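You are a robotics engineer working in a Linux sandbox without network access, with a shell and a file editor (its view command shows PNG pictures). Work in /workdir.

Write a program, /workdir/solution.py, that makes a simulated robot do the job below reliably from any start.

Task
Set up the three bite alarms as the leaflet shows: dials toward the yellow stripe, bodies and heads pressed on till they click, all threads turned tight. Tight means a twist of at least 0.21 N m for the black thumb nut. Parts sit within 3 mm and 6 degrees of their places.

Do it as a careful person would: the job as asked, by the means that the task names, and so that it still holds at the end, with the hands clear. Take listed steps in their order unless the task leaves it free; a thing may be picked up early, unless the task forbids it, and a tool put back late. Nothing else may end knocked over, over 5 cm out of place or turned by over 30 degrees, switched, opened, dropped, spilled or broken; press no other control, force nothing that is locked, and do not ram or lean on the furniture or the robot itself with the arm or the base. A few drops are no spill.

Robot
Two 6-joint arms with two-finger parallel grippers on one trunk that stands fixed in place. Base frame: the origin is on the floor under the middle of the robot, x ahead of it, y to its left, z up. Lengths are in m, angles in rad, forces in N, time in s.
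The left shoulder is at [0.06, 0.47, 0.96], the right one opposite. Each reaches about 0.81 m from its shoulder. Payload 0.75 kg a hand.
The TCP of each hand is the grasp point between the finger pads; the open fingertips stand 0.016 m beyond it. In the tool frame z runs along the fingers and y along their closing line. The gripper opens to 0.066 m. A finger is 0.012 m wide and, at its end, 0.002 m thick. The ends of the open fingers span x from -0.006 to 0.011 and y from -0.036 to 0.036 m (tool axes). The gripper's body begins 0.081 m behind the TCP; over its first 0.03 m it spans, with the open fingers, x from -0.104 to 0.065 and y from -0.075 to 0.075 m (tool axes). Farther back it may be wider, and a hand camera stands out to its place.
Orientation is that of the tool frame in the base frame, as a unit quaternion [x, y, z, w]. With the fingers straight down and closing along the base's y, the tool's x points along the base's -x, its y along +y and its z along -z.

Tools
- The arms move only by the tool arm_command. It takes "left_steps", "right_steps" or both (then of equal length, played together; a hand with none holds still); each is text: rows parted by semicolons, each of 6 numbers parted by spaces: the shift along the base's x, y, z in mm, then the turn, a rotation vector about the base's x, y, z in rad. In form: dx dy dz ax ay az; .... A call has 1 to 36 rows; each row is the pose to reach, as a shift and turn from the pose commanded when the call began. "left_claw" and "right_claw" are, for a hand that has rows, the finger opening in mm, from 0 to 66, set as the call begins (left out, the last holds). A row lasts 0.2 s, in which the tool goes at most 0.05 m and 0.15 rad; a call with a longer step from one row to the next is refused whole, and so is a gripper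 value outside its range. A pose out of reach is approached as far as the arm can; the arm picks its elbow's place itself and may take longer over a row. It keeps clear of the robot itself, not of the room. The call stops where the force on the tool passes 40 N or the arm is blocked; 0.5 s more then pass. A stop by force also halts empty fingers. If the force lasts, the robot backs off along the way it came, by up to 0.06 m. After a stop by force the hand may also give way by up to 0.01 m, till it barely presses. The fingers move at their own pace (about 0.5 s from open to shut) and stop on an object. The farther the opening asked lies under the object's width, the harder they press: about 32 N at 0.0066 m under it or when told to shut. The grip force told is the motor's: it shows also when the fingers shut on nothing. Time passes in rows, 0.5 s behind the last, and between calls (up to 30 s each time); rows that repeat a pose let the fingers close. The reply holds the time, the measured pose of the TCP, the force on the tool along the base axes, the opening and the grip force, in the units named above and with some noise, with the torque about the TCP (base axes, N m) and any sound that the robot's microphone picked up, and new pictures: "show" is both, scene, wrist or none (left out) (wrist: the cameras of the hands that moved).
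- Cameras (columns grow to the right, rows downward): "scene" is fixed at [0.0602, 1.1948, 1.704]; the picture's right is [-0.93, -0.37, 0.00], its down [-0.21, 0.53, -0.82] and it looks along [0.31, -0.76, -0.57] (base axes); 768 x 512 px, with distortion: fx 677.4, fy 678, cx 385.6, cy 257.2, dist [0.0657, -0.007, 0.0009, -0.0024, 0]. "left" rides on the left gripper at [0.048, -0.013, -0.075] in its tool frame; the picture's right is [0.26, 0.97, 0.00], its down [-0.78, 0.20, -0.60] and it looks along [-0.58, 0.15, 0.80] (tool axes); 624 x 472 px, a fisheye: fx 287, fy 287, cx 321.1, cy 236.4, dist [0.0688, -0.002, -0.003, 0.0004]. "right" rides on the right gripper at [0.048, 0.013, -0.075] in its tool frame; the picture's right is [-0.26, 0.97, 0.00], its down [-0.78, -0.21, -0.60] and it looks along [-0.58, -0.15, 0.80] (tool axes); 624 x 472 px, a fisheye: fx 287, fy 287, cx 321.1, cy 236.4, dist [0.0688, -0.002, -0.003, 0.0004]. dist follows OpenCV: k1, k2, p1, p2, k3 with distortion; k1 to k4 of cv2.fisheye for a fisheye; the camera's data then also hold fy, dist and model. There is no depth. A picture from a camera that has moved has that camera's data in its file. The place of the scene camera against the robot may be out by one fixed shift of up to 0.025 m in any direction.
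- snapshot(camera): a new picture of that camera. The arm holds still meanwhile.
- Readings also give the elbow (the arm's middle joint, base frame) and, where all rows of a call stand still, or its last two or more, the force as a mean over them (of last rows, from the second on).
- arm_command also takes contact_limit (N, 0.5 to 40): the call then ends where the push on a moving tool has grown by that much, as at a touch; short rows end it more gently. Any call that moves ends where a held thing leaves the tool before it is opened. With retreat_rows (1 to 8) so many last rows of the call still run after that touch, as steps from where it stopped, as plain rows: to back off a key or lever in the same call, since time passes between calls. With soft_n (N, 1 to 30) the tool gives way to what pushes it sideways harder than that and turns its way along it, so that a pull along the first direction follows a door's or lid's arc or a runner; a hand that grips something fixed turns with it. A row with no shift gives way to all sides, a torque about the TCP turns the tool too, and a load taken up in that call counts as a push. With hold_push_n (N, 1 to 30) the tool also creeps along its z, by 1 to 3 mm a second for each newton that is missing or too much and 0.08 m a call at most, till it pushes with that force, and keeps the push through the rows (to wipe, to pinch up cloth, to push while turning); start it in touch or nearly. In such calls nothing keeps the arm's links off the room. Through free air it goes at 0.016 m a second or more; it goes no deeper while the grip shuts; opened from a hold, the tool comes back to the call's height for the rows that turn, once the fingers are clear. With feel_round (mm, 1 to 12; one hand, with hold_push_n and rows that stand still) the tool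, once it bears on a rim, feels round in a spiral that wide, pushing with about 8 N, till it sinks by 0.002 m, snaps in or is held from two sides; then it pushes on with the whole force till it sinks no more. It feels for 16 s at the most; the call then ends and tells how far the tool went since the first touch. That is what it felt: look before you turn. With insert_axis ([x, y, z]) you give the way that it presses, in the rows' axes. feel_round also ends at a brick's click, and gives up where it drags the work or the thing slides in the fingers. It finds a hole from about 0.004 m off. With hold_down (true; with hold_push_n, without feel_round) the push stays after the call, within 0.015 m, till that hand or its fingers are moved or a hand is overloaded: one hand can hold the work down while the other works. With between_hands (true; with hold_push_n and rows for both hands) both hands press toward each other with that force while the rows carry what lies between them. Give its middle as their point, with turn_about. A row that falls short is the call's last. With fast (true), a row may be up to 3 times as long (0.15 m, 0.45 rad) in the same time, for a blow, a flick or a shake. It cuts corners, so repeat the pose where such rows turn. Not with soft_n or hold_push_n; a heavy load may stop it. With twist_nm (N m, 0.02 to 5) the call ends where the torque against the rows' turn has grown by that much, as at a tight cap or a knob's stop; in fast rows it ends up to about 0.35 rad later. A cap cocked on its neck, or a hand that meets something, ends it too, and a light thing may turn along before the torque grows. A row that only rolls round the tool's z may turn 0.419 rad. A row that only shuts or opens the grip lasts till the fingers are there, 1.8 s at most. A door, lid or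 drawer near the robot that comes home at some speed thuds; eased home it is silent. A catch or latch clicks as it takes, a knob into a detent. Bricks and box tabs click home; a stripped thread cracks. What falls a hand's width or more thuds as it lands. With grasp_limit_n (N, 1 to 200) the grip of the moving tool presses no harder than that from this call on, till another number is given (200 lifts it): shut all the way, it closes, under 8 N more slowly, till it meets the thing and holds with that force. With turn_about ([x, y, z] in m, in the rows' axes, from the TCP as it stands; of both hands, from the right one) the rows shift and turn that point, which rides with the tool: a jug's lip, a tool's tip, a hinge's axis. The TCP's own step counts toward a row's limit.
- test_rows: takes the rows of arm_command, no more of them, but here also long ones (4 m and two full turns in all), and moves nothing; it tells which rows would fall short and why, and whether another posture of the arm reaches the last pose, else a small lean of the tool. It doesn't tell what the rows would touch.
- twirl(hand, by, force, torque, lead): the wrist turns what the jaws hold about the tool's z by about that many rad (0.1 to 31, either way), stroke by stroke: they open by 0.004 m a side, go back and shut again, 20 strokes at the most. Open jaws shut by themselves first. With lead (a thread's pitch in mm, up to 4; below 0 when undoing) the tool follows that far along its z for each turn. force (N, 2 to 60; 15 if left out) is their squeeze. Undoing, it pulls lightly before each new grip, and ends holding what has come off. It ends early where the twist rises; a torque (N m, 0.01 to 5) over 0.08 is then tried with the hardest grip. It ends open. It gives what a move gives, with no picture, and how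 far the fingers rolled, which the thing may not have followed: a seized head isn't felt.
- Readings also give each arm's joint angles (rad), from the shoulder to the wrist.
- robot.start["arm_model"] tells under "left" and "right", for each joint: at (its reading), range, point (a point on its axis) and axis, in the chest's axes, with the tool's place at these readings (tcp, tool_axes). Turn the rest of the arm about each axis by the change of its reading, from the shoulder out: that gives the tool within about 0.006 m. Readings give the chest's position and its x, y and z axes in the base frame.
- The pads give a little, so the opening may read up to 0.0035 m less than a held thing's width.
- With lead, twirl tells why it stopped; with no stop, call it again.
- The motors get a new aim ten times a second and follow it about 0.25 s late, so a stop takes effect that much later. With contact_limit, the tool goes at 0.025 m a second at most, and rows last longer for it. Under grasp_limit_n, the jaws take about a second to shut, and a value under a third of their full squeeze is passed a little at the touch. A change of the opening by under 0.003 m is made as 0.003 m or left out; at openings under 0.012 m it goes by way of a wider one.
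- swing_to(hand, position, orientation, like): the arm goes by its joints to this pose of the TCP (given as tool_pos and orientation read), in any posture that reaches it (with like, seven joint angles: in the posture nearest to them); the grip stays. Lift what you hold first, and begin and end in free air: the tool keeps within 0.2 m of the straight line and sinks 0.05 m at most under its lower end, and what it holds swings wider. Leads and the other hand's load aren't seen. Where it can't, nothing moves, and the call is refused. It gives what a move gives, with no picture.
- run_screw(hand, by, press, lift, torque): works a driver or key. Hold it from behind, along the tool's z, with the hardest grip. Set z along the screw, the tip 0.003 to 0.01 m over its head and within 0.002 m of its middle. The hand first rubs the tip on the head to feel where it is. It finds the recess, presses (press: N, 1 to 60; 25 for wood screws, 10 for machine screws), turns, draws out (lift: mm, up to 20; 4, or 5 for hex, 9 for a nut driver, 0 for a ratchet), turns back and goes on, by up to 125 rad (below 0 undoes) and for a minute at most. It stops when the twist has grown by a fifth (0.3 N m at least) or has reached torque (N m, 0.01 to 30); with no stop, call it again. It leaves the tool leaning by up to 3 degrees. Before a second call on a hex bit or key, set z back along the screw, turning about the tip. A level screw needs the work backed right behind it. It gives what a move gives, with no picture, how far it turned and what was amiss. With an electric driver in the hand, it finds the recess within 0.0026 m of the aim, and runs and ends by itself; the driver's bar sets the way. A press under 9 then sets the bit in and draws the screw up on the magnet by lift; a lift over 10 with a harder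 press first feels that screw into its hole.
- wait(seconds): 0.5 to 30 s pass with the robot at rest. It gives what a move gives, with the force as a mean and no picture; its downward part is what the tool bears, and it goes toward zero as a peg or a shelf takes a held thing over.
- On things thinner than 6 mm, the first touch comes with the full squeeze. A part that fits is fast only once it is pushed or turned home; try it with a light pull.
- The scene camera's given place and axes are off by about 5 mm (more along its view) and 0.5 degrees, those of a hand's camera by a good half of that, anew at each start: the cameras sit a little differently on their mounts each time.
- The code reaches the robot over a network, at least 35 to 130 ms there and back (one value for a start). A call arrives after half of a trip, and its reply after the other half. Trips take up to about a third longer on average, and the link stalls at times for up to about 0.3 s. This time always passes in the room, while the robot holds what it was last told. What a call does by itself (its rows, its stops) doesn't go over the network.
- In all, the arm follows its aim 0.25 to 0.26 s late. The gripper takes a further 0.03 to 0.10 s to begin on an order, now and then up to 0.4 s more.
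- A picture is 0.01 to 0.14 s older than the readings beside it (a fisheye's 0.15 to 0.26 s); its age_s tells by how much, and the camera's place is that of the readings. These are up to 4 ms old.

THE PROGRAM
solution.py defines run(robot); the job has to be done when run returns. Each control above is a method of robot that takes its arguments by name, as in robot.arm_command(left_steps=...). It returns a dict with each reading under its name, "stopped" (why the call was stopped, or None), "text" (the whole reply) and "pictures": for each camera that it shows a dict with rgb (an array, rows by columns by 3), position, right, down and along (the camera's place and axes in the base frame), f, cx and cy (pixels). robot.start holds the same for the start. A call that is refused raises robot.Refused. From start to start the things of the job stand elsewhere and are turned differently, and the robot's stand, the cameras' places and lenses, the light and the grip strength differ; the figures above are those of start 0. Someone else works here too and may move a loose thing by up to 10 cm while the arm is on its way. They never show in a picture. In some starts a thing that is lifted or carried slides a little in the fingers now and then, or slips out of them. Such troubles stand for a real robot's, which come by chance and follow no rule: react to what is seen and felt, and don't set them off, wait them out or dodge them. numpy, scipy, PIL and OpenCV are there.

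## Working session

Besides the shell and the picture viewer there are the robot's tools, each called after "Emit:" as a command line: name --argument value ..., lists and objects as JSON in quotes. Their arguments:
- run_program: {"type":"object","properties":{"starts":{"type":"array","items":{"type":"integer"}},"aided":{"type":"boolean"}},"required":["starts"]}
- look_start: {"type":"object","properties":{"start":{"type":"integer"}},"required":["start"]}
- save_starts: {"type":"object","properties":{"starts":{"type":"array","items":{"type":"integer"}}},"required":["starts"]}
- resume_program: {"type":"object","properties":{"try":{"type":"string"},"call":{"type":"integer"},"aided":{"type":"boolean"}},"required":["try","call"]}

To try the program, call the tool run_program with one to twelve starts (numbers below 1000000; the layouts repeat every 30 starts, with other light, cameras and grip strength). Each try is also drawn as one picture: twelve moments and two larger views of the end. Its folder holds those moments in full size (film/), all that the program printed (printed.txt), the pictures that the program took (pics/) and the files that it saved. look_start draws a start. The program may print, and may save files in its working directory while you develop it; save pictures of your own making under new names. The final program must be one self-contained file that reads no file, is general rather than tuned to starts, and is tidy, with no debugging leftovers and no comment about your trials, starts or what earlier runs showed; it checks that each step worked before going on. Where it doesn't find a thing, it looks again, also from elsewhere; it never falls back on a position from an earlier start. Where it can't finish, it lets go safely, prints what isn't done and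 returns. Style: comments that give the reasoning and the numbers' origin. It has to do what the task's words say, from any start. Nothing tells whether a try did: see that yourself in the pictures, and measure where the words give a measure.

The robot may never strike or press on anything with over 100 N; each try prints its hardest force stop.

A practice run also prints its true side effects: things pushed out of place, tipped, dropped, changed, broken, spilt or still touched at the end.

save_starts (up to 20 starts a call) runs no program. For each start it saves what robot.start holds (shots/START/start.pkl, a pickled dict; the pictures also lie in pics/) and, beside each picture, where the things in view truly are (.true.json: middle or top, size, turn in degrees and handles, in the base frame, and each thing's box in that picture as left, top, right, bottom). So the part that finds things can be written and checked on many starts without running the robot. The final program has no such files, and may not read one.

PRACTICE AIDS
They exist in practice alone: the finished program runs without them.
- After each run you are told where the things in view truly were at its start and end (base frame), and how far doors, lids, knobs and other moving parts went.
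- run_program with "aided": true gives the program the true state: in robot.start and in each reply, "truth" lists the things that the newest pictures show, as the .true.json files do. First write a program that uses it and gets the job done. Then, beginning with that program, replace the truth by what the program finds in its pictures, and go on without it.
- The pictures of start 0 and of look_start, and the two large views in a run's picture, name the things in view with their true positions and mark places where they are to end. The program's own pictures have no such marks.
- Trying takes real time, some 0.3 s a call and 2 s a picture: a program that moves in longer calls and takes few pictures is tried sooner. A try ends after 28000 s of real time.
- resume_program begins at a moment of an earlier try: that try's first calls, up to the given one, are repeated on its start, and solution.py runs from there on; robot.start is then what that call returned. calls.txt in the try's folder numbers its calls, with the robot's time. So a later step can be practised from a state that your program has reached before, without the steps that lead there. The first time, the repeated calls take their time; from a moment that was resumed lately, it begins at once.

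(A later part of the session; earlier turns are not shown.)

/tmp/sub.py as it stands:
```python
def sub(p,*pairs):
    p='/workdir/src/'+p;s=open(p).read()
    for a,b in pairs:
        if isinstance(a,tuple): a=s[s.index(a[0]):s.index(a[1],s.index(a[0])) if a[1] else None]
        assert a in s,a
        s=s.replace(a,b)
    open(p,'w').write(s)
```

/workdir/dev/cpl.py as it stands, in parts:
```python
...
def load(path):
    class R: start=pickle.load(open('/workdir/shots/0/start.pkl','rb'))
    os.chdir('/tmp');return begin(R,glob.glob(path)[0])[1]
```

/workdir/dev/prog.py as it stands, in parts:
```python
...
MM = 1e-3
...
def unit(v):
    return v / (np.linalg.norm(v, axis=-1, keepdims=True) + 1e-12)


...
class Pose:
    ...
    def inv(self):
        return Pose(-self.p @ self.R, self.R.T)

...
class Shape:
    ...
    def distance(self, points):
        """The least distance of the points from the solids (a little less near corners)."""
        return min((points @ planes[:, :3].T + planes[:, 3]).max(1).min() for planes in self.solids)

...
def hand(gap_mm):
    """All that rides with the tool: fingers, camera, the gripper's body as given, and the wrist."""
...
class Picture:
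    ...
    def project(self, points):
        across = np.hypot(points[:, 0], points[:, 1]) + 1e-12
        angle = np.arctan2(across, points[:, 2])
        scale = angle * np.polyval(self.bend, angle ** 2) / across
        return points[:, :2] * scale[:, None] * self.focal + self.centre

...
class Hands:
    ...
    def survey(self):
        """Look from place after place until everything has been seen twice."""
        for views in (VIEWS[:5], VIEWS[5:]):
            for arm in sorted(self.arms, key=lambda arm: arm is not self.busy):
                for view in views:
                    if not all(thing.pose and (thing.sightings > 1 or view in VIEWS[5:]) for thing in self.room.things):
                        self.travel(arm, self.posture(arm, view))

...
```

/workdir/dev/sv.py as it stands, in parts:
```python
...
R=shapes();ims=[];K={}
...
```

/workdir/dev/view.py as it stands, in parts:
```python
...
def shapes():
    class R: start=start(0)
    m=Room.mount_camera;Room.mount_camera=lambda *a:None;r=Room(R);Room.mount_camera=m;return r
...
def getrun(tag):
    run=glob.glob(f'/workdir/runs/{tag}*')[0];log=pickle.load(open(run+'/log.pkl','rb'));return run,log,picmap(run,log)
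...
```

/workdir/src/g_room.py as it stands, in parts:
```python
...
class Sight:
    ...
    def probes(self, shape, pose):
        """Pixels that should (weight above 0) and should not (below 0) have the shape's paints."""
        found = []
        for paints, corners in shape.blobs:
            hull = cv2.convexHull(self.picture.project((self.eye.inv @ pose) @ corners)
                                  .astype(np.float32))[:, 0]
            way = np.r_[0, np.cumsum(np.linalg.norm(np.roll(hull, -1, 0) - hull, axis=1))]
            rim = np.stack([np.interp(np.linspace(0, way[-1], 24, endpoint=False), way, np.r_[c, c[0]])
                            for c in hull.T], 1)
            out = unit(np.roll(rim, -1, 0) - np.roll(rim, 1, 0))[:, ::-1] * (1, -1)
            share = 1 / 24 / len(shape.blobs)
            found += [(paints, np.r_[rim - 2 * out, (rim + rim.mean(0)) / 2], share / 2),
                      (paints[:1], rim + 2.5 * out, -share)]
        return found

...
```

```bash
cd /workdir; f(){ sed 's/stopped in row . (.* hand): //; s/; the command.*//; s/base seen//; s/  */ /g' | cut -c1-150; }; awk '$1>=46 && $1<=70' runs/021_start18/notes.txt | f; for s in 12 17 19; do echo == $s; grep -B3 -A4 'STOP.*40 N' runs/021_start$s/notes.txt | f; done
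```

```text
 46 left [-0.1 -0.4 -1. 0.3 1. -2.8] seen 0.90
 46 == bar clock 159 real 175 wait 126
 48 take bar left 0 50 21 [448. 30. 1.]
 53 took gap 10.7 [ 1.7 -0.1 1.2 0.2 -0.8 -0.3] m0.73
 55 SLID [0. 0. 0. 0. 0. 0.] gap 11.3 missed 0.14
 55 enter [ 0.4 2. 22.2 -0.9 0.5 1. ] F [-0.2 0.8 4.8] m0.14 0.78 TRUE [ 0. 1. 21.] err [0. 1. 1.] t7
 56 SLID [0. 0. 0. 0. 0. 0.] gap 11.6 missed 0.12
 56 seat [ 5.4 1.4 17.3 -1.7 -1.6 0.6] F [ 3.8 -2.1 15.8] m0.12 0.78 TRUE [ 4. 0. 17.] err [1. 2. 0.] t11
 57 SLID [0. 0. 0. 0. 0. 0.] gap 11.6 missed 0.12
 57 seat [ 5. 1.5 17.4 -1.8 -1.7 0.6] F [-3.5 6. 19.6] m0.12 0.77 TRUE [ 4. 1. 17.] err [1. 1. 0.] t11
 58 SLID [0. 0. 0. 0. 0. 0.] gap 11.9 missed 0.12
 58 seat [ 4.9 1.7 16.7 -1.9 -1.3 0.8] F [-8.9 12.5 24.1] m0.12 0.77 TRUE [ 4. 1. 16.] err [1. 1. 1.] t11
 59 SLID [0. 0. 0. 0. 0. 0.] gap 11.9 missed 0.12
 59 seat [ 4.6 2.2 16.9 -1.9 -1. 1.1] F [-10.7 14. 28. ] m0.12 0.78 TRUE [ 4. 1. 16.] err [0. 2. 1.] t12
 59 PRINT bar: the bar does not go home
 60 SLID [0. 0. 0. 0. 0. 0.] gap 10.7 missed 0.22
 61 SLID [0. 0. 0. 0. 0. 0.] gap 10.7 missed 0.21
 62 SLID [0. 0. 0. 0. 0. 0.] gap 10.7 missed 0.22
 63 SLID [ 0.6 -0. -0.6 -0.2 5.3 0.2] gap 10.7 seen 0.68
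 64 SLID [0. 0. 0. 0. 0. 0.] gap 10.7 missed 0.19
 66 put [480. -0. 0.] [-0.2 -2.4 0.1 0. -0.1 -0.1] seen 0.70
 66 take bar left 0 50 21 [480. -2. 0.]
== 12
 53 == bar clock 166 real 176 wait 131
 53 take bar left 0 45 21 [497. 26. 0.]
 58 took gap 10.7 [ 1.2 -0.1 1.4 0.2 -0. -0.4] m0.69
 59 STOP the force on the tool passed its limit at 40 N (the readings are from after the stop)
 61 SLID [ 2. -0.1 -0.4 2.1 -8.2 -2.6] gap 11.0 seen 0.46
 62 SLID [ 0. 0. 1. -2. 3.3 2.2] gap 10.7 seen 0.67
 64 enter [-2. 3. 11.9 1. 1.4 0.3] F [-2.5 3.2 -1.8] m0.67 0.72 TRUE [-2. 3. 11.] err [ 0. -0. 1.] t1
 65 seat [-1.1 0.2 0.6 0.1 0.3 0.1] F [ 6.4 -7.9 13.1] m0.69 0.72 TRUE [0. 0. 0.] err [-1. 0. 1.] t0
== 17
== 19
```

```bash
cd /workdir; f(){ sed 's/stopped in row . (.* hand): //; s/; the command.*//; s/base seen//; s/  */ /g' | cut -c1-150; }; for s in 17 19; do echo == $s; grep -B3 -A3 'force on the tool' runs/021_start$s/notes.txt | f; done; export OMP_NUM_THREADS=1; python dev/view.py 021_start18 54 55 56 63
```

```text
== 17
337 nut [-0.3 1.8 0.5] seen 0.77 0.87 -92.0
339 stroke Mz 0.21 gap 28.1 
341 nut [-0.3 1.9 0.5] seen 0.75 0.87 -92.0
343 stroke Mz -0.11 gap 27.8 stopped in row 10 (right hand): the force on the tool passed its limit at 4
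346 nut [-0.3 1.9 0.4] seen 0.81 0.87 -94.0
348 stroke Mz 0.53 gap 28.3 
350 nut [-0.3 1.9 0.5] seen 0.75 0.87 -95.0
== 19
312 nut [-0.3 0.8 0.9] seen 0.81 0.87 -28.0
314 stroke Mz 0.08 gap 25.5 
316 nut [-0.3 0.8 0.7] seen 0.83 0.87 -29.0
318 stroke Mz -0.40 gap 27.0 stopped in row 10 (right hand): the force on the tool passed its limit at 4
321 nut [-0.3 0.7 0.7] seen 0.82 0.87 -29.0
323 stroke Mz 0.34 gap 26.3 
325 nut [-0.2 0.8 0.7] seen 0.83 0.87 -38.0
```

View /tmp/a.png

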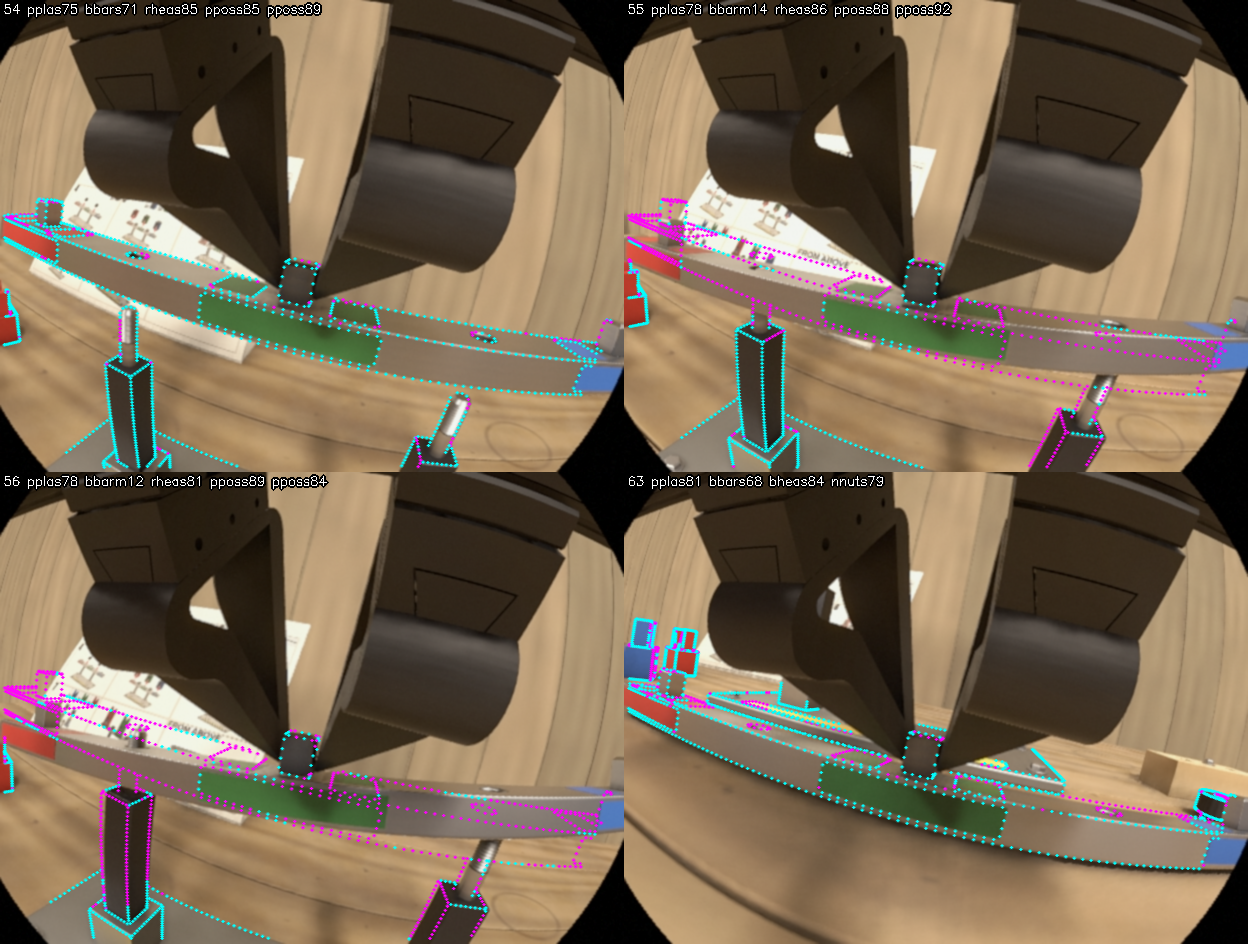

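```bash
cd /workdir; f(){ sed 's/stopped in row . (.* hand): //; s/; the command.*//; s/base seen//; s/  */ /g' | cut -c1-150; }; awk '$1>=312 && $1<=345' runs/021_start12/notes.txt | f; cd dev; python - <<'E'
import pickle,numpy as np
L=pickle.load(open('/workdir/runs/021_start12/log.pkl','rb'))
for c in L['calls']:
    if c['n'] in (58,59,60,61) or 317<=c['n']<=330:
        r=c['r'];print(c['n'],c['name'][:5],len(c['k'].get('left_steps','').split(';')),c['k'].get('left_claw'),r.get('left_tool_pos'),r.get('left_ft_force'),r.get('left_finger_gap'),r.get('left_grasp_force'),(r['stopped'] or '')[:70],[l for l in r['text'].splitlines() if l.startswith('heard')])
E
cd ..; export OMP_NUM_THREADS=1; python dev/view.py 021_start12 58 61 325 327 328 331
```

```text
314 enter [0.1 1.2 6.9 0.3 0.1 0.4] F [-3.6 1.9 0.9] m0.73 0.67 TRUE [0. 0. 8.] err [ 0. 1. -1.] t0
317 HEARD heard: snap
318 snap [ 0.8 1.4 -1.5 -0.3 -0.3 0.3] F [ 5.1 -3.1 3. ] m0.64 0.64 TRUE [ 0. 0. -2.] err [1. 2. 0.] t1
320 left [-1.4 0.2 -1.7 -0.3 2.8 -0.3] seen 0.69
320 == green body clock 1081 real 1097 wait 1014
320 take green body left 0 10 52 [404. 388. 0.]
325 STOP the held thing left the tool
327 PRINT green body: the green body slipped out of the fingers
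328 take green body left 0 10 52 [402. 390. -0.]
333 took gap 43.2 [-0.1 -0.2 -1.3 0.4 0.1 -0.1] m0.78
334 STOP the held thing left the tool
336 PRINT green body: the green body slipped out of the fingers
58 arm_c 6 None [0.4869, 0.0249, 0.7909] [7.6, -13.3, -9.5] 0.0107 27.9  []
59 arm_c 10 None [0.4931, 0.0455, 0.7756] [-4.7, 6.8, -0.7] 0.0113 27.9 stopped in row 5 (left hand): the force on the tool passed its limit a []
60 swing 1 None [0.4931, 0.0449, 0.7763] [3.0, -5.4, -2.9] 0.011 27.7  []
61 snaps 1 None None None None None  []
317 arm_c 4 None [0.5894, 0.1904, 0.9222] [2.8, -0.2, 19.5] 0.0432 28.5  ['heard: snap']
318 arm_c 4 None [0.5896, 0.1908, 0.9229] [9.0, -6.9, 3.1] 0.0432 28.3  []
319 arm_c 2 None [0.5895, 0.1907, 0.923] [5.2, -3.4, 0.1] 0.0432 27.9  []
320 arm_c 12 61.2 [0.5756, 0.1906, 0.9682] [1.5, -0.3, -4.9] 0.0612 0.1  []
321 arm_c 12 66.0 [0.3994, 0.385, 0.8442] [7.4, -3.0, -1.6] 0.0661 0.1  []
322 arm_c 7 66.0 [0.4104, 0.3874, 0.8027] [-3.9, 0.4, 3.3] 0.0661 0.0  []
323 arm_c 4 None [0.4095, 0.387, 0.8013] [-1.2, 0.2, 2.2] 0.0661 0.0  []
324 arm_c 6 0.0 [0.4093, 0.3871, 0.8013] [3.9, -1.7, 0.2] 0.0432 28.3  []
325 arm_c 6 None [0.4089, 0.3868, 0.831] [2.9, -2.3, -0.8] 0.0 19.3 stopped in row 6 (left hand): the held thing left the tool; the comman []
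326 swing 1 None [0.4088, 0.3868, 0.831] [1.9, -0.9, -0.3] 0.0 19.7  []
327 snaps 1 None None None None None  []
328 arm_c 9 66.0 [0.2895, 0.4006, 0.9386] [8.2, -2.7, -1.2] 0.0661 0.1  []
329 arm_c 10 66.0 [0.3992, 0.3845, 0.8437] [-5.3, 2.1, 2.2] 0.0661 0.1  []
330 arm_c 6 66.0 [0.4033, 0.3906, 0.7996] [0.8, -1.2, 3.4] 0.0661 0.1  []
```

View /tmp/a.png

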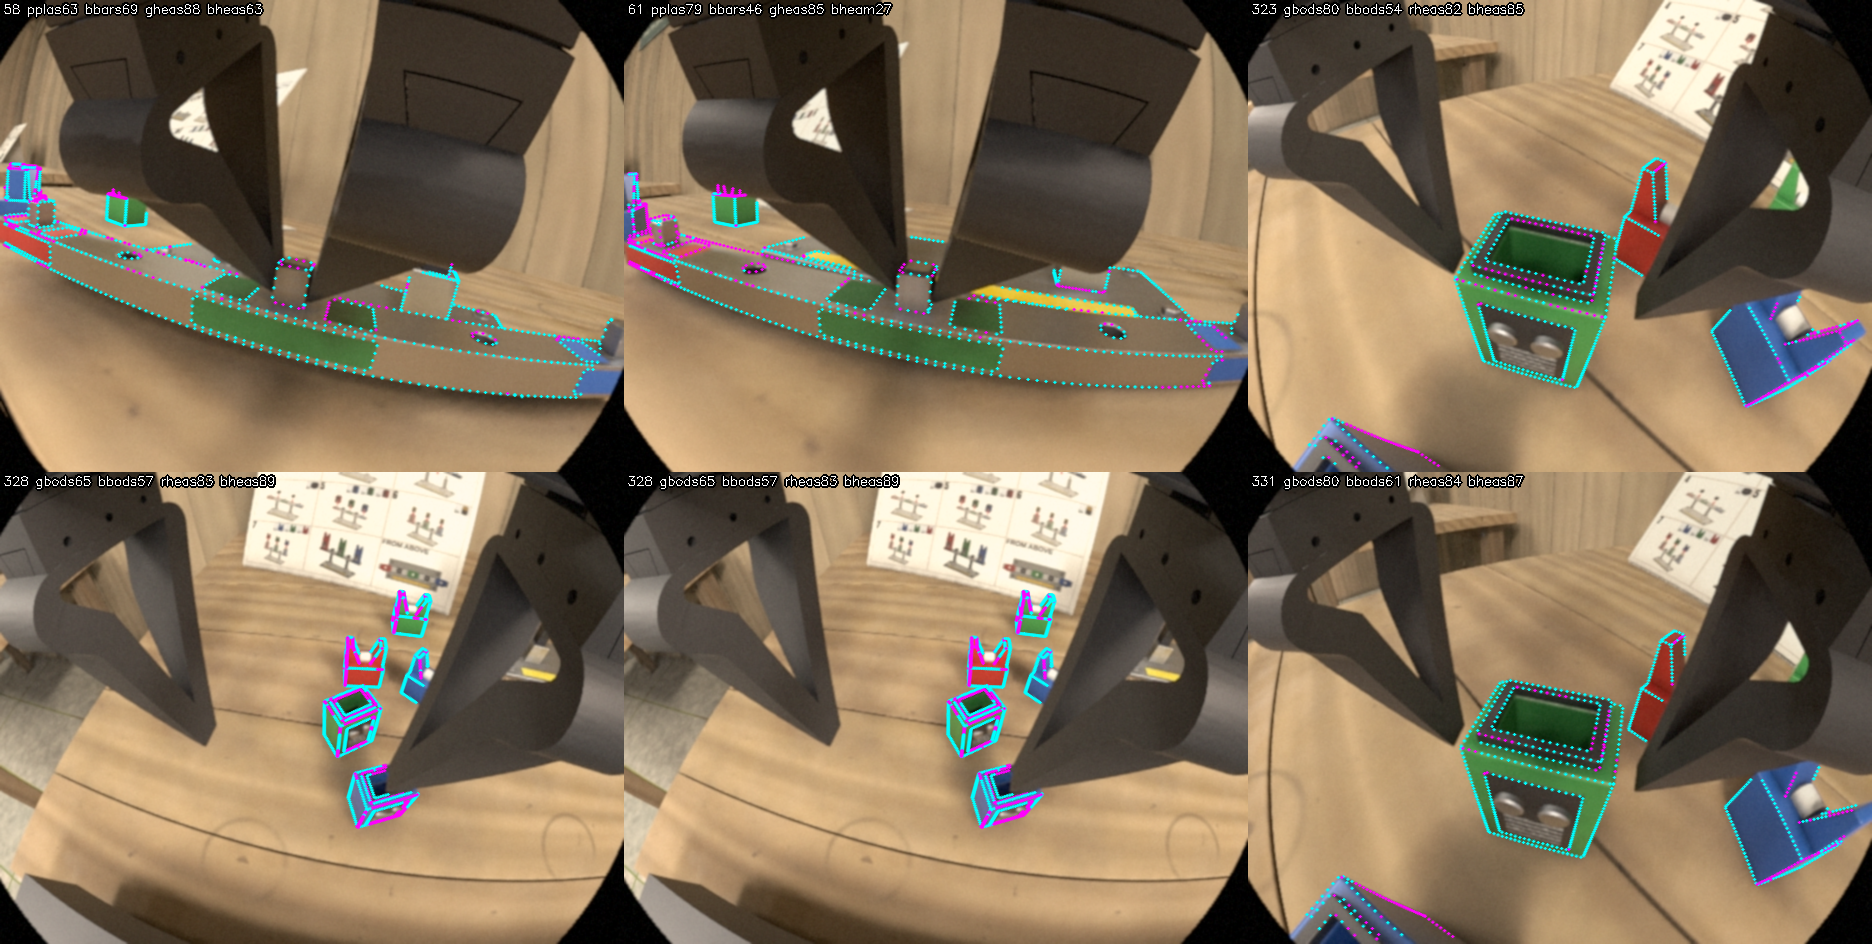

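```bash
cd /workdir/dev; export OMP_NUM_THREADS=1; python - <<'E'
from view import *
np.set_printoptions(suppress=True,precision=1,linewidth=200)
run,log,PM=getrun('021_start12');L={l['n']:l for l in log['looks']};R=shapes()
c=[c for c in log['calls'] if c['n']==59][0];rows=np.array([r.split() for r in c['k']['left_steps'].split(';')],float);print(rows*(1,1,1,57,57,57))
l=L[58];print((l['tool']@l['grip']).p*1000,np.degrees((l['tool']@l['grip']).yaw))
pts={}
for i,(t,(n,p,held,_,_)) in enumerate(zip(R.things,l['things'])):
    if p and not held: pts[n+str(i)]=p@t.shape.cloud
for r in rows:
    T=l['tool']+r*(MM,MM,MM,1,1,1);P=T@l['grip']
    print(min((round(R.bar.shape.distance(P.inv@v)*1000),k) for k,v in pts.items()),min((round(hand(11).distance(T.inv@v)*1000),k) for k,v in pts.items()))
E
cd ..; head -c 600 runs/021_start16/notes.txt; cat dev/sv.py | head -20; python dev/survey.py -v 021_start16 | cut -c1-220 | tail -22
```

```text
[[ -0.7   2.   -7.5   0.2   0.6   0. ]
 [  9.2   6.3  27.7   0.    0.6  -3.6]
 [ 17.9  12.7  63.2  -0.    0.2  -7.2]
 [ 25.   21.1  98.9   0.   -0.6 -10.9]
 [ 30.6  31.3 134.5   0.2  -1.8 -14.5]
 [ 32.3  30.2 110.    1.8  -0.3 -14.2]
 [ 63.5  28.6 107.    1.8  -0.6 -14.2]
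 [ 93.3  31.  103.    1.8  -0.8 -14.3]
 [ 93.3  31.  103.    1.8  -0.8 -14.3]
 [ 93.3  31.  103.    1.8  -0.8 -14.3]]
[494.1  28.2  21.8] 14.822902578232782
(5, 'plate0') (41, 'plate0')
(36, 'nut13') (57, 'plate0')
(45, 'plate0') (61, 'post8')
(46, 'post8') (64, 'post8')
(46, 'post9') (69, 'post9')
(42, 'post9') (59, 'post9')
(15, 'post9') (55, 'post9')
(-6, 'post8') (50, 'post9')
(-6, 'post8') (50, 'post9')
(-6, 'post8') (50, 'post9')
  2 == survey clock 4 real 3 wait 3
 26 == making way clock 88 real 91 wait 67
 26 Traceback (most recent call last):
  File "/workdir/dev/harness.py", line 123, in main
    try: job.work()
         ~~~~~~~~^^
  File "/workdir/dev/prog.py", line 1957, in work
    self.insist('making way', self.make_way)
    ~~~~~~~~~~~^^^^^^^^^^^^^^^^^^^^^^^^^^^^^
  File "/workdir/dev/harness.py", line 32, in <lambda>
    g=getattr(cls,name);setattr(cls,name,lambda *a,**k:f(g,*a,**k));return f
                                                       ~^^^^^^^^^^
  File "/workdir/dev/harness.py", line 96, in insis"""sv.py RUN:n[:crop] ... overlays of the replayed survey"""
import sys;sys.path.insert(0,'/workdir/dev')
from survey import *
R=shapes();ims=[];K={}
for a in sys.argv[1:]:
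    tag,n,*crop=a.split(':');run,log,PM=getrun(tag)
    if tag not in K: K[tag]={};survey(tag,len(sys.argv)<0,K[tag])
    l=K[tag][min(K[tag],key=lambda k:abs(k-int(n)))];pic=Picture(picdata(PM[l['n']]),l['balance'])
    items=[Item(t.shape,p) for t,(_,p,held,_,_) in zip(R.things,l['things']) if p and not held]+[Item(fingers(round(l['gap']/MM)),l['mount'].inv,None,True,False)]
    if l['block']: items.append(Item(R.block.shape,l['block'],measured=False))
    k=dict(s=1,crop=(0,0,624,472)) if not crop else dict(s=4,crop=tuple(w-int(v)+d for v,d,w in zip(crop[0].split(',')*2,(-78,-59,78,59),(624,472)*2)))
    ims.append(label(draw(pic,items,l['eye'],**k),'%d %s'%(l['n'],' '.join('%s%s%.0f'%(t[0][0]+t[0].split()[-1][:3],t[3][0],t[4]*100) for t in l['things'] if t[3] and t[1]))))
sheet(ims,min(len(ims),2 if len(ims)==4 else 3))
  3 l bbars77 rbods68 bbods77 bheas71 nnuts94
  4 l bbars80 rbods90 bbods82
  5 l bbars85 rbods88 gbods80 bbods71 gheas88 bheas87
  6 l rbods90 gbods79 bbods74 rheas83 gheas88 bheas92
  7 l gbods67 rheas82 gheas84 bheas82
  9 r bbars75 bbods82 bbats57 nnuts92 nnuts93
  10 r bbars72 pposs79 bbats54 nnuts91
  11 r bbars75 pposs68 pposs70 bbats74 bbats56 nnuts95 nnuts93
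  12 r bbats74 nnuts82 nnuts91
  13 r pposs81 pposs85 bbats75 bbats59
  14 r pposs89 bbatm31 nnuts94
  15 r pposs83 pposs91 bbats56 bbats57
  16 r pposs87 pposs84 bbats61 bbats65
  17 r pposs88 pposs73 bbatm39 bbats66 bbats60 nnuts86
  18 r bbars80 pposs87 bbatm39 nnuts95
  19 r bbatm37 bbats64 nnuts94 nnuts94
  21 l rbods67 gbods80 rheas88 gheas89 bheas90
  22 l gbods91 rheas86 gheas83 bheas78
  23 l gbods85 rheas87 gheas89 bheas84
  24 l bbarm36 bbods47 rheas84 gheas83
  25 l bbarm44 bbods87 gheas73 bheas89
  26 l rbods73 bbods66 rheas73 gheas79 bheas76Traceback (most recent call last):
  File "/workdir/dev/survey.py", line 34, in <module>
    if tag!='-v': survey(tag,'-v' in sys.argv)
                  ~~~~~~^^^^^^^^^^^^^^^^^^^^^^
  File "/workdir/dev/survey.py", line 21, in survey
    T=truths(log)+[dict(name='plate',centre=[.59,.05 if R.plate.pose.p[1]<.075 else .1,0],yaw=-90)];out=[];used=set()
                                                        ^^^^^^^^^^^^^^
AttributeError: 'NoneType' object has no attribute 'p'
```

```bash
cd /workdir; export OMP_NUM_THREADS=1; python dev/view.py 021_start16 3 9 10 18 24 25
```

```text
(no output)
```

View /tmp/a.png

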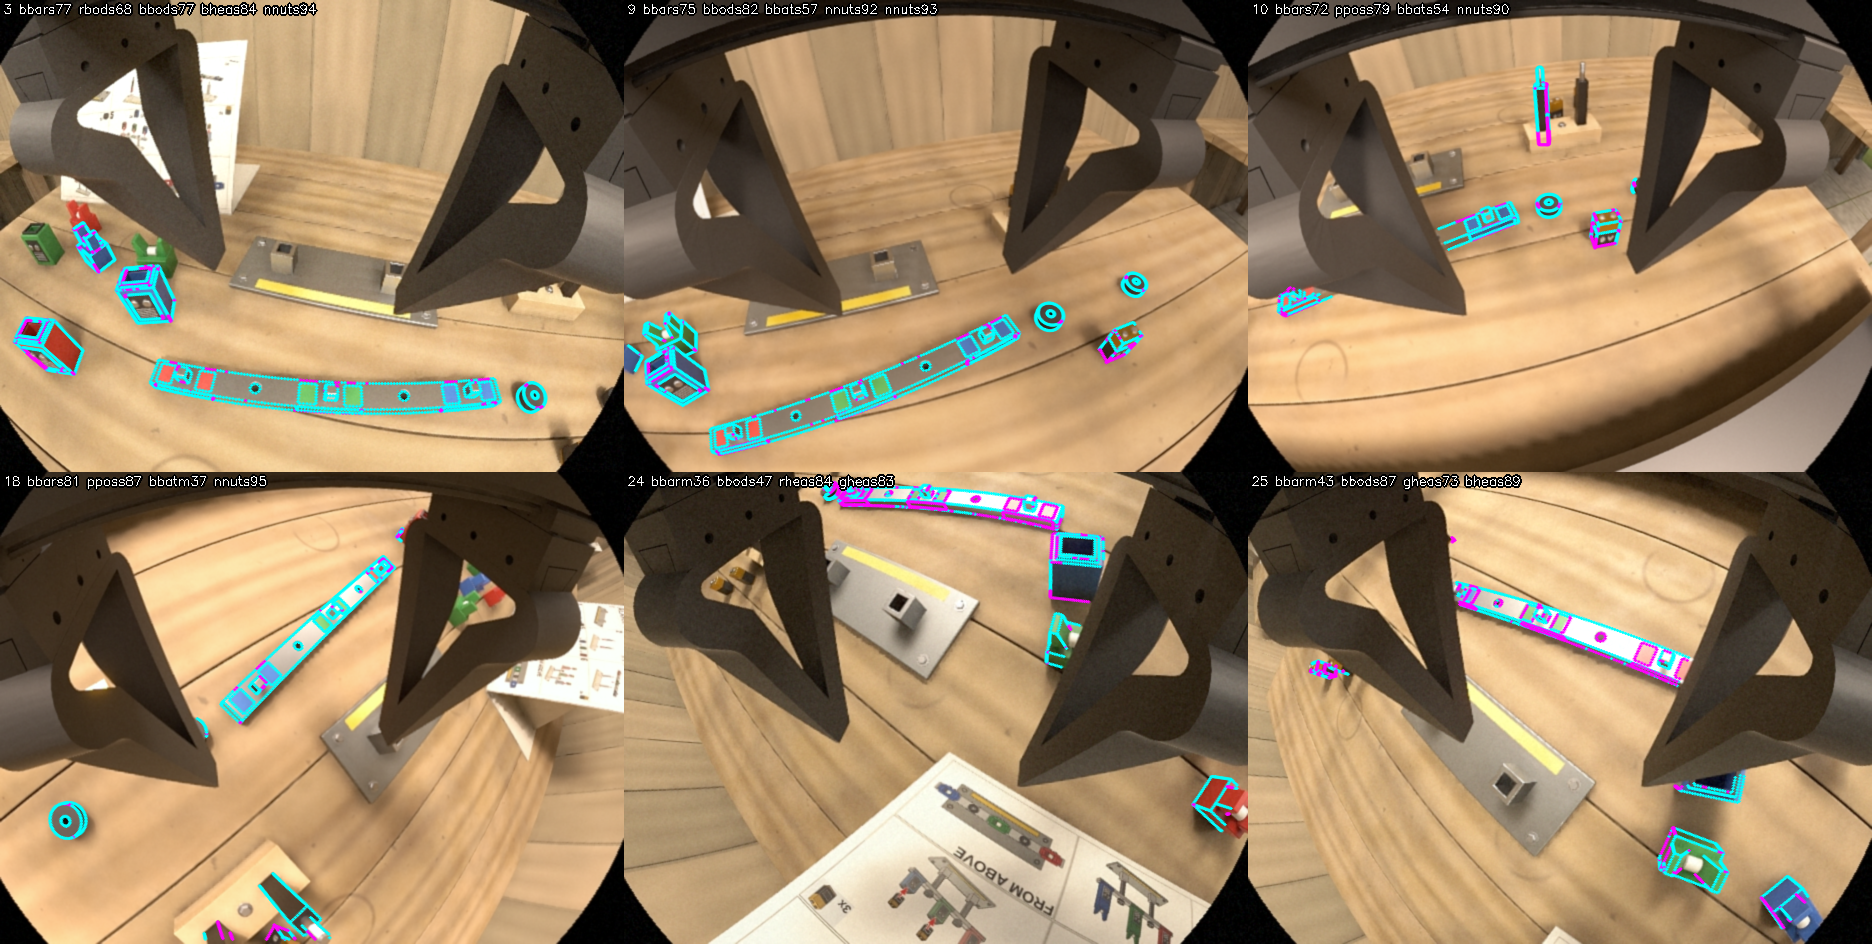

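```bash
cd /workdir/dev; export OMP_NUM_THREADS=1; cat survey.py | head -20; cat > /tmp/pl.py <<'E'
import sys;sys.path.insert(0,'/workdir/dev')
from survey import *
import prog
S=prog.Sight
g=S.guesses;w=S.weigh;tp=S.try_pose
LOG=[]
def guesses(s,thing,layer,pixel,size):
    r=list(g(s,thing,layer,pixel,size))
    if thing.name=='plate':
        rgb=s.picture.rgb[int(pixel[1]),int(pixel[0])];LOG.append('[%.2f uv %.2f %.2f]'%(max(x[0] for x in r),np.log(rgb[0]/rgb[1]),np.log(rgb[2]/rgb[1])))
    return r
def weigh(s,thing,pose,score):
    r=w(s,thing,pose,score)
    if thing.name=='plate': LOG.append('w%.2f*%.2f'%(score,s.last.match))
    return r
def try_pose(s,*a): s.last=tp(s,*a);return s.last
S.guesses=guesses;S.weigh=weigh;S.try_pose=try_pose
import io,contextlib
for tag in sys.argv[1:]:
    LOG.clear()
    try:
        with contextlib.redirect_stdout(io.StringIO()): survey(tag,False)
    except Exception as e: LOG.append('FAIL')
    print(tag,*LOG[:9])
E
python /tmp/pl.py 021_start16 021_start1{0,1,2,3,4,5,7,8,9}
```

```text
"""Replay the logged looks up to the first grip; compare the finds with the truth.  survey.py [-v] RUN..."""
import sys,time;sys.path.insert(0,'/workdir/dev')
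from view import *
import prog
np.set_printoptions(suppress=True,linewidth=200,precision=1)
def truths(log):
    T={}
    for l in log['looks']:
        if l['load'] is not None: break
        for x in l['truth'] or []: T.setdefault((x['name'],tuple(np.round(x['centre'][:2],2))),x)
    return list(T.values())
def survey(tag,verbose=False,keep=None):
    run,log,PM=getrun(tag);calls={c['n']:c for c in log['calls']};R=shapes();seen=set();t0=time.time()
    for l in log['looks']:
        if l['load'] is not None: break
        a=R.arms[l['arm']=='right']
        if a not in seen: a.mount,a.balance=l['mount'],l['balance'];seen.add(a)
        a.read(calls[l['n']]['r']);a.picture=picdata(PM[l['n']]);R.see(a)
        if verbose: print(' ',l['n'],l['arm'][0],' '.join('%s%s%.0f'%(t.name[0]+t.name.split()[-1][:3],t.state[0],t.match*100) for t in R.things if t.state and t.pose))
        if keep is not None: keep[l['n']]=dict(l,eye=a.eye,block=R.block.pose,things=[(t.name,t.pose,t.held,t.state,t.match) for t in R.things])
021_start16 [0.53 uv 0.12 -1.08] [0.53 uv 0.12 -1.08] [0.56 uv 0.28 -1.81] [0.70 uv 0.25 -1.50] w0.70*0.23 w0.68*0.59 w0.67*0.24 w0.67*0.52 [0.54 uv 0.28 -1.81]
021_start10 [0.96 uv 0.09 -1.15] w0.96*0.66 w0.96*0.32 w0.93*0.37 w0.93*0.54
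021_start11 [0.64 uv 0.15 -1.37] w0.64*0.28 w0.62*0.49 w0.62*0.49 w0.61*0.26 [0.63 uv 0.15 -1.37] w0.63*0.29 w0.61*0.46 w0.61*0.25
021_start12 [0.92 uv 0.12 -1.13] w0.92*0.43 w0.90*0.36 w0.90*0.61 w0.89*0.63
021_start13 [0.91 uv 0.13 -1.10] w0.91*0.77 w0.88*0.38 w0.88*0.38 w0.86*0.77
021_start14 [0.98 uv 0.08 -0.97] w0.98*0.92 w0.98*0.92 w0.96*0.40 w0.94*0.92
021_start15 [1.00 uv 0.21 -1.56] w1.00*0.40 w0.98*0.86 w0.98*0.86 w0.92*0.40
021_start17 [0.50 uv -0.05 -0.83] [0.98 uv 0.09 -1.23] w0.98*0.37 w0.98*0.86 w0.98*0.38 w0.98*0.85
021_start18 [0.94 uv -0.01 -0.90] w0.94*0.84 w0.94*0.35 w0.94*0.84 w0.94*0.84
021_start19 [0.92 uv 0.10 -0.93] w0.92*0.38 w0.91*0.38 w0.91*0.61 w0.89*0.70
```

```bash
cd /workdir; export OMP_NUM_THREADS=1; PYTHONPATH=/tmp python - <<'E'
from sub import sub
sub('g_room.py',(("            hull = cv2.convexHull(self.picture.project((self.eye.inv @ pose)","            out = unit(np.roll(rim"),
'''            corners = (self.eye.inv @ pose) @ corners
            pixels = self.picture.project(corners).astype(np.float32)
            hull = cv2.convexHull(pixels, returnPoints=False)[:, 0]
            hull = np.r_[hull, hull[0]]
            way = np.r_[0, np.cumsum(np.linalg.norm(np.diff(pixels[hull], axis=0), axis=1))]
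            # Straight edges bend in a fisheye picture, so the probes are spread out in space.
            points = np.stack([np.interp(np.linspace(0, way[-1], 24, endpoint=False), way, c)
                               for c in corners[hull].T], 1)
            rim, core = np.split(self.picture.project(np.r_[points, (points + points.mean(0)) / 2]), 2)
'''),("np.r_[rim - 2 * out, (rim + rim.mean(0)) / 2]","np.r_[rim - 2 * out, core]"))
E
cat /tmp/sub.py; grep -n -A22 "def probes" src/g_room.py
```

```text
def sub(p,*pairs):
    p='/workdir/src/'+p;s=open(p).read()
    for a,b in pairs:
        if isinstance(a,tuple): a=s[s.index(a[0]):s.index(a[1],s.index(a[0])) if a[1] else None]
        assert a in s,a
        s=s.replace(a,b)
    open(p,'w').write(s)
241:    def probes(self, shape, pose):
242-        """Pixels that should (weight above 0) and should not (below 0) have the shape's paints."""
243-        found = []
244-        for paints, corners in shape.blobs:
245-            corners = (self.eye.inv @ pose) @ corners
246-            pixels = self.picture.project(corners).astype(np.float32)
247-            hull = cv2.convexHull(pixels, returnPoints=False)[:, 0]
248-            hull = np.r_[hull, hull[0]]
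249-            way = np.r_[0, np.cumsum(np.linalg.norm(np.diff(pixels[hull], axis=0), axis=1))]
250-            # Straight edges bend in a fisheye picture, so the probes are spread out in space.
251-            points = np.stack([np.interp(np.linspace(0, way[-1], 24, endpoint=False), way, c)
252-                               for c in corners[hull].T], 1)
253-            rim, core = np.split(self.picture.project(np.r_[points, (points + points.mean(0)) / 2]), 2)
254-            out = unit(np.roll(rim, -1, 0) - np.roll(rim, 1, 0))[:, ::-1] * (1, -1)
255-            share = 1 / 24 / len(shape.blobs)
256-            found += [(paints, np.r_[rim - 2 * out, core], share / 2),
257-                      (paints[:1], rim + 2.5 * out, -share)]
258-        return found
259-
260-    def guesses(self, thing, layer, pixel, size):
261-        """Poses on the table that explain a blob, with their scores (1 at best)."""
262-        shape = thing.shape
263-        span = np.arange(-size, size + 1, max(2, size // 7))
```

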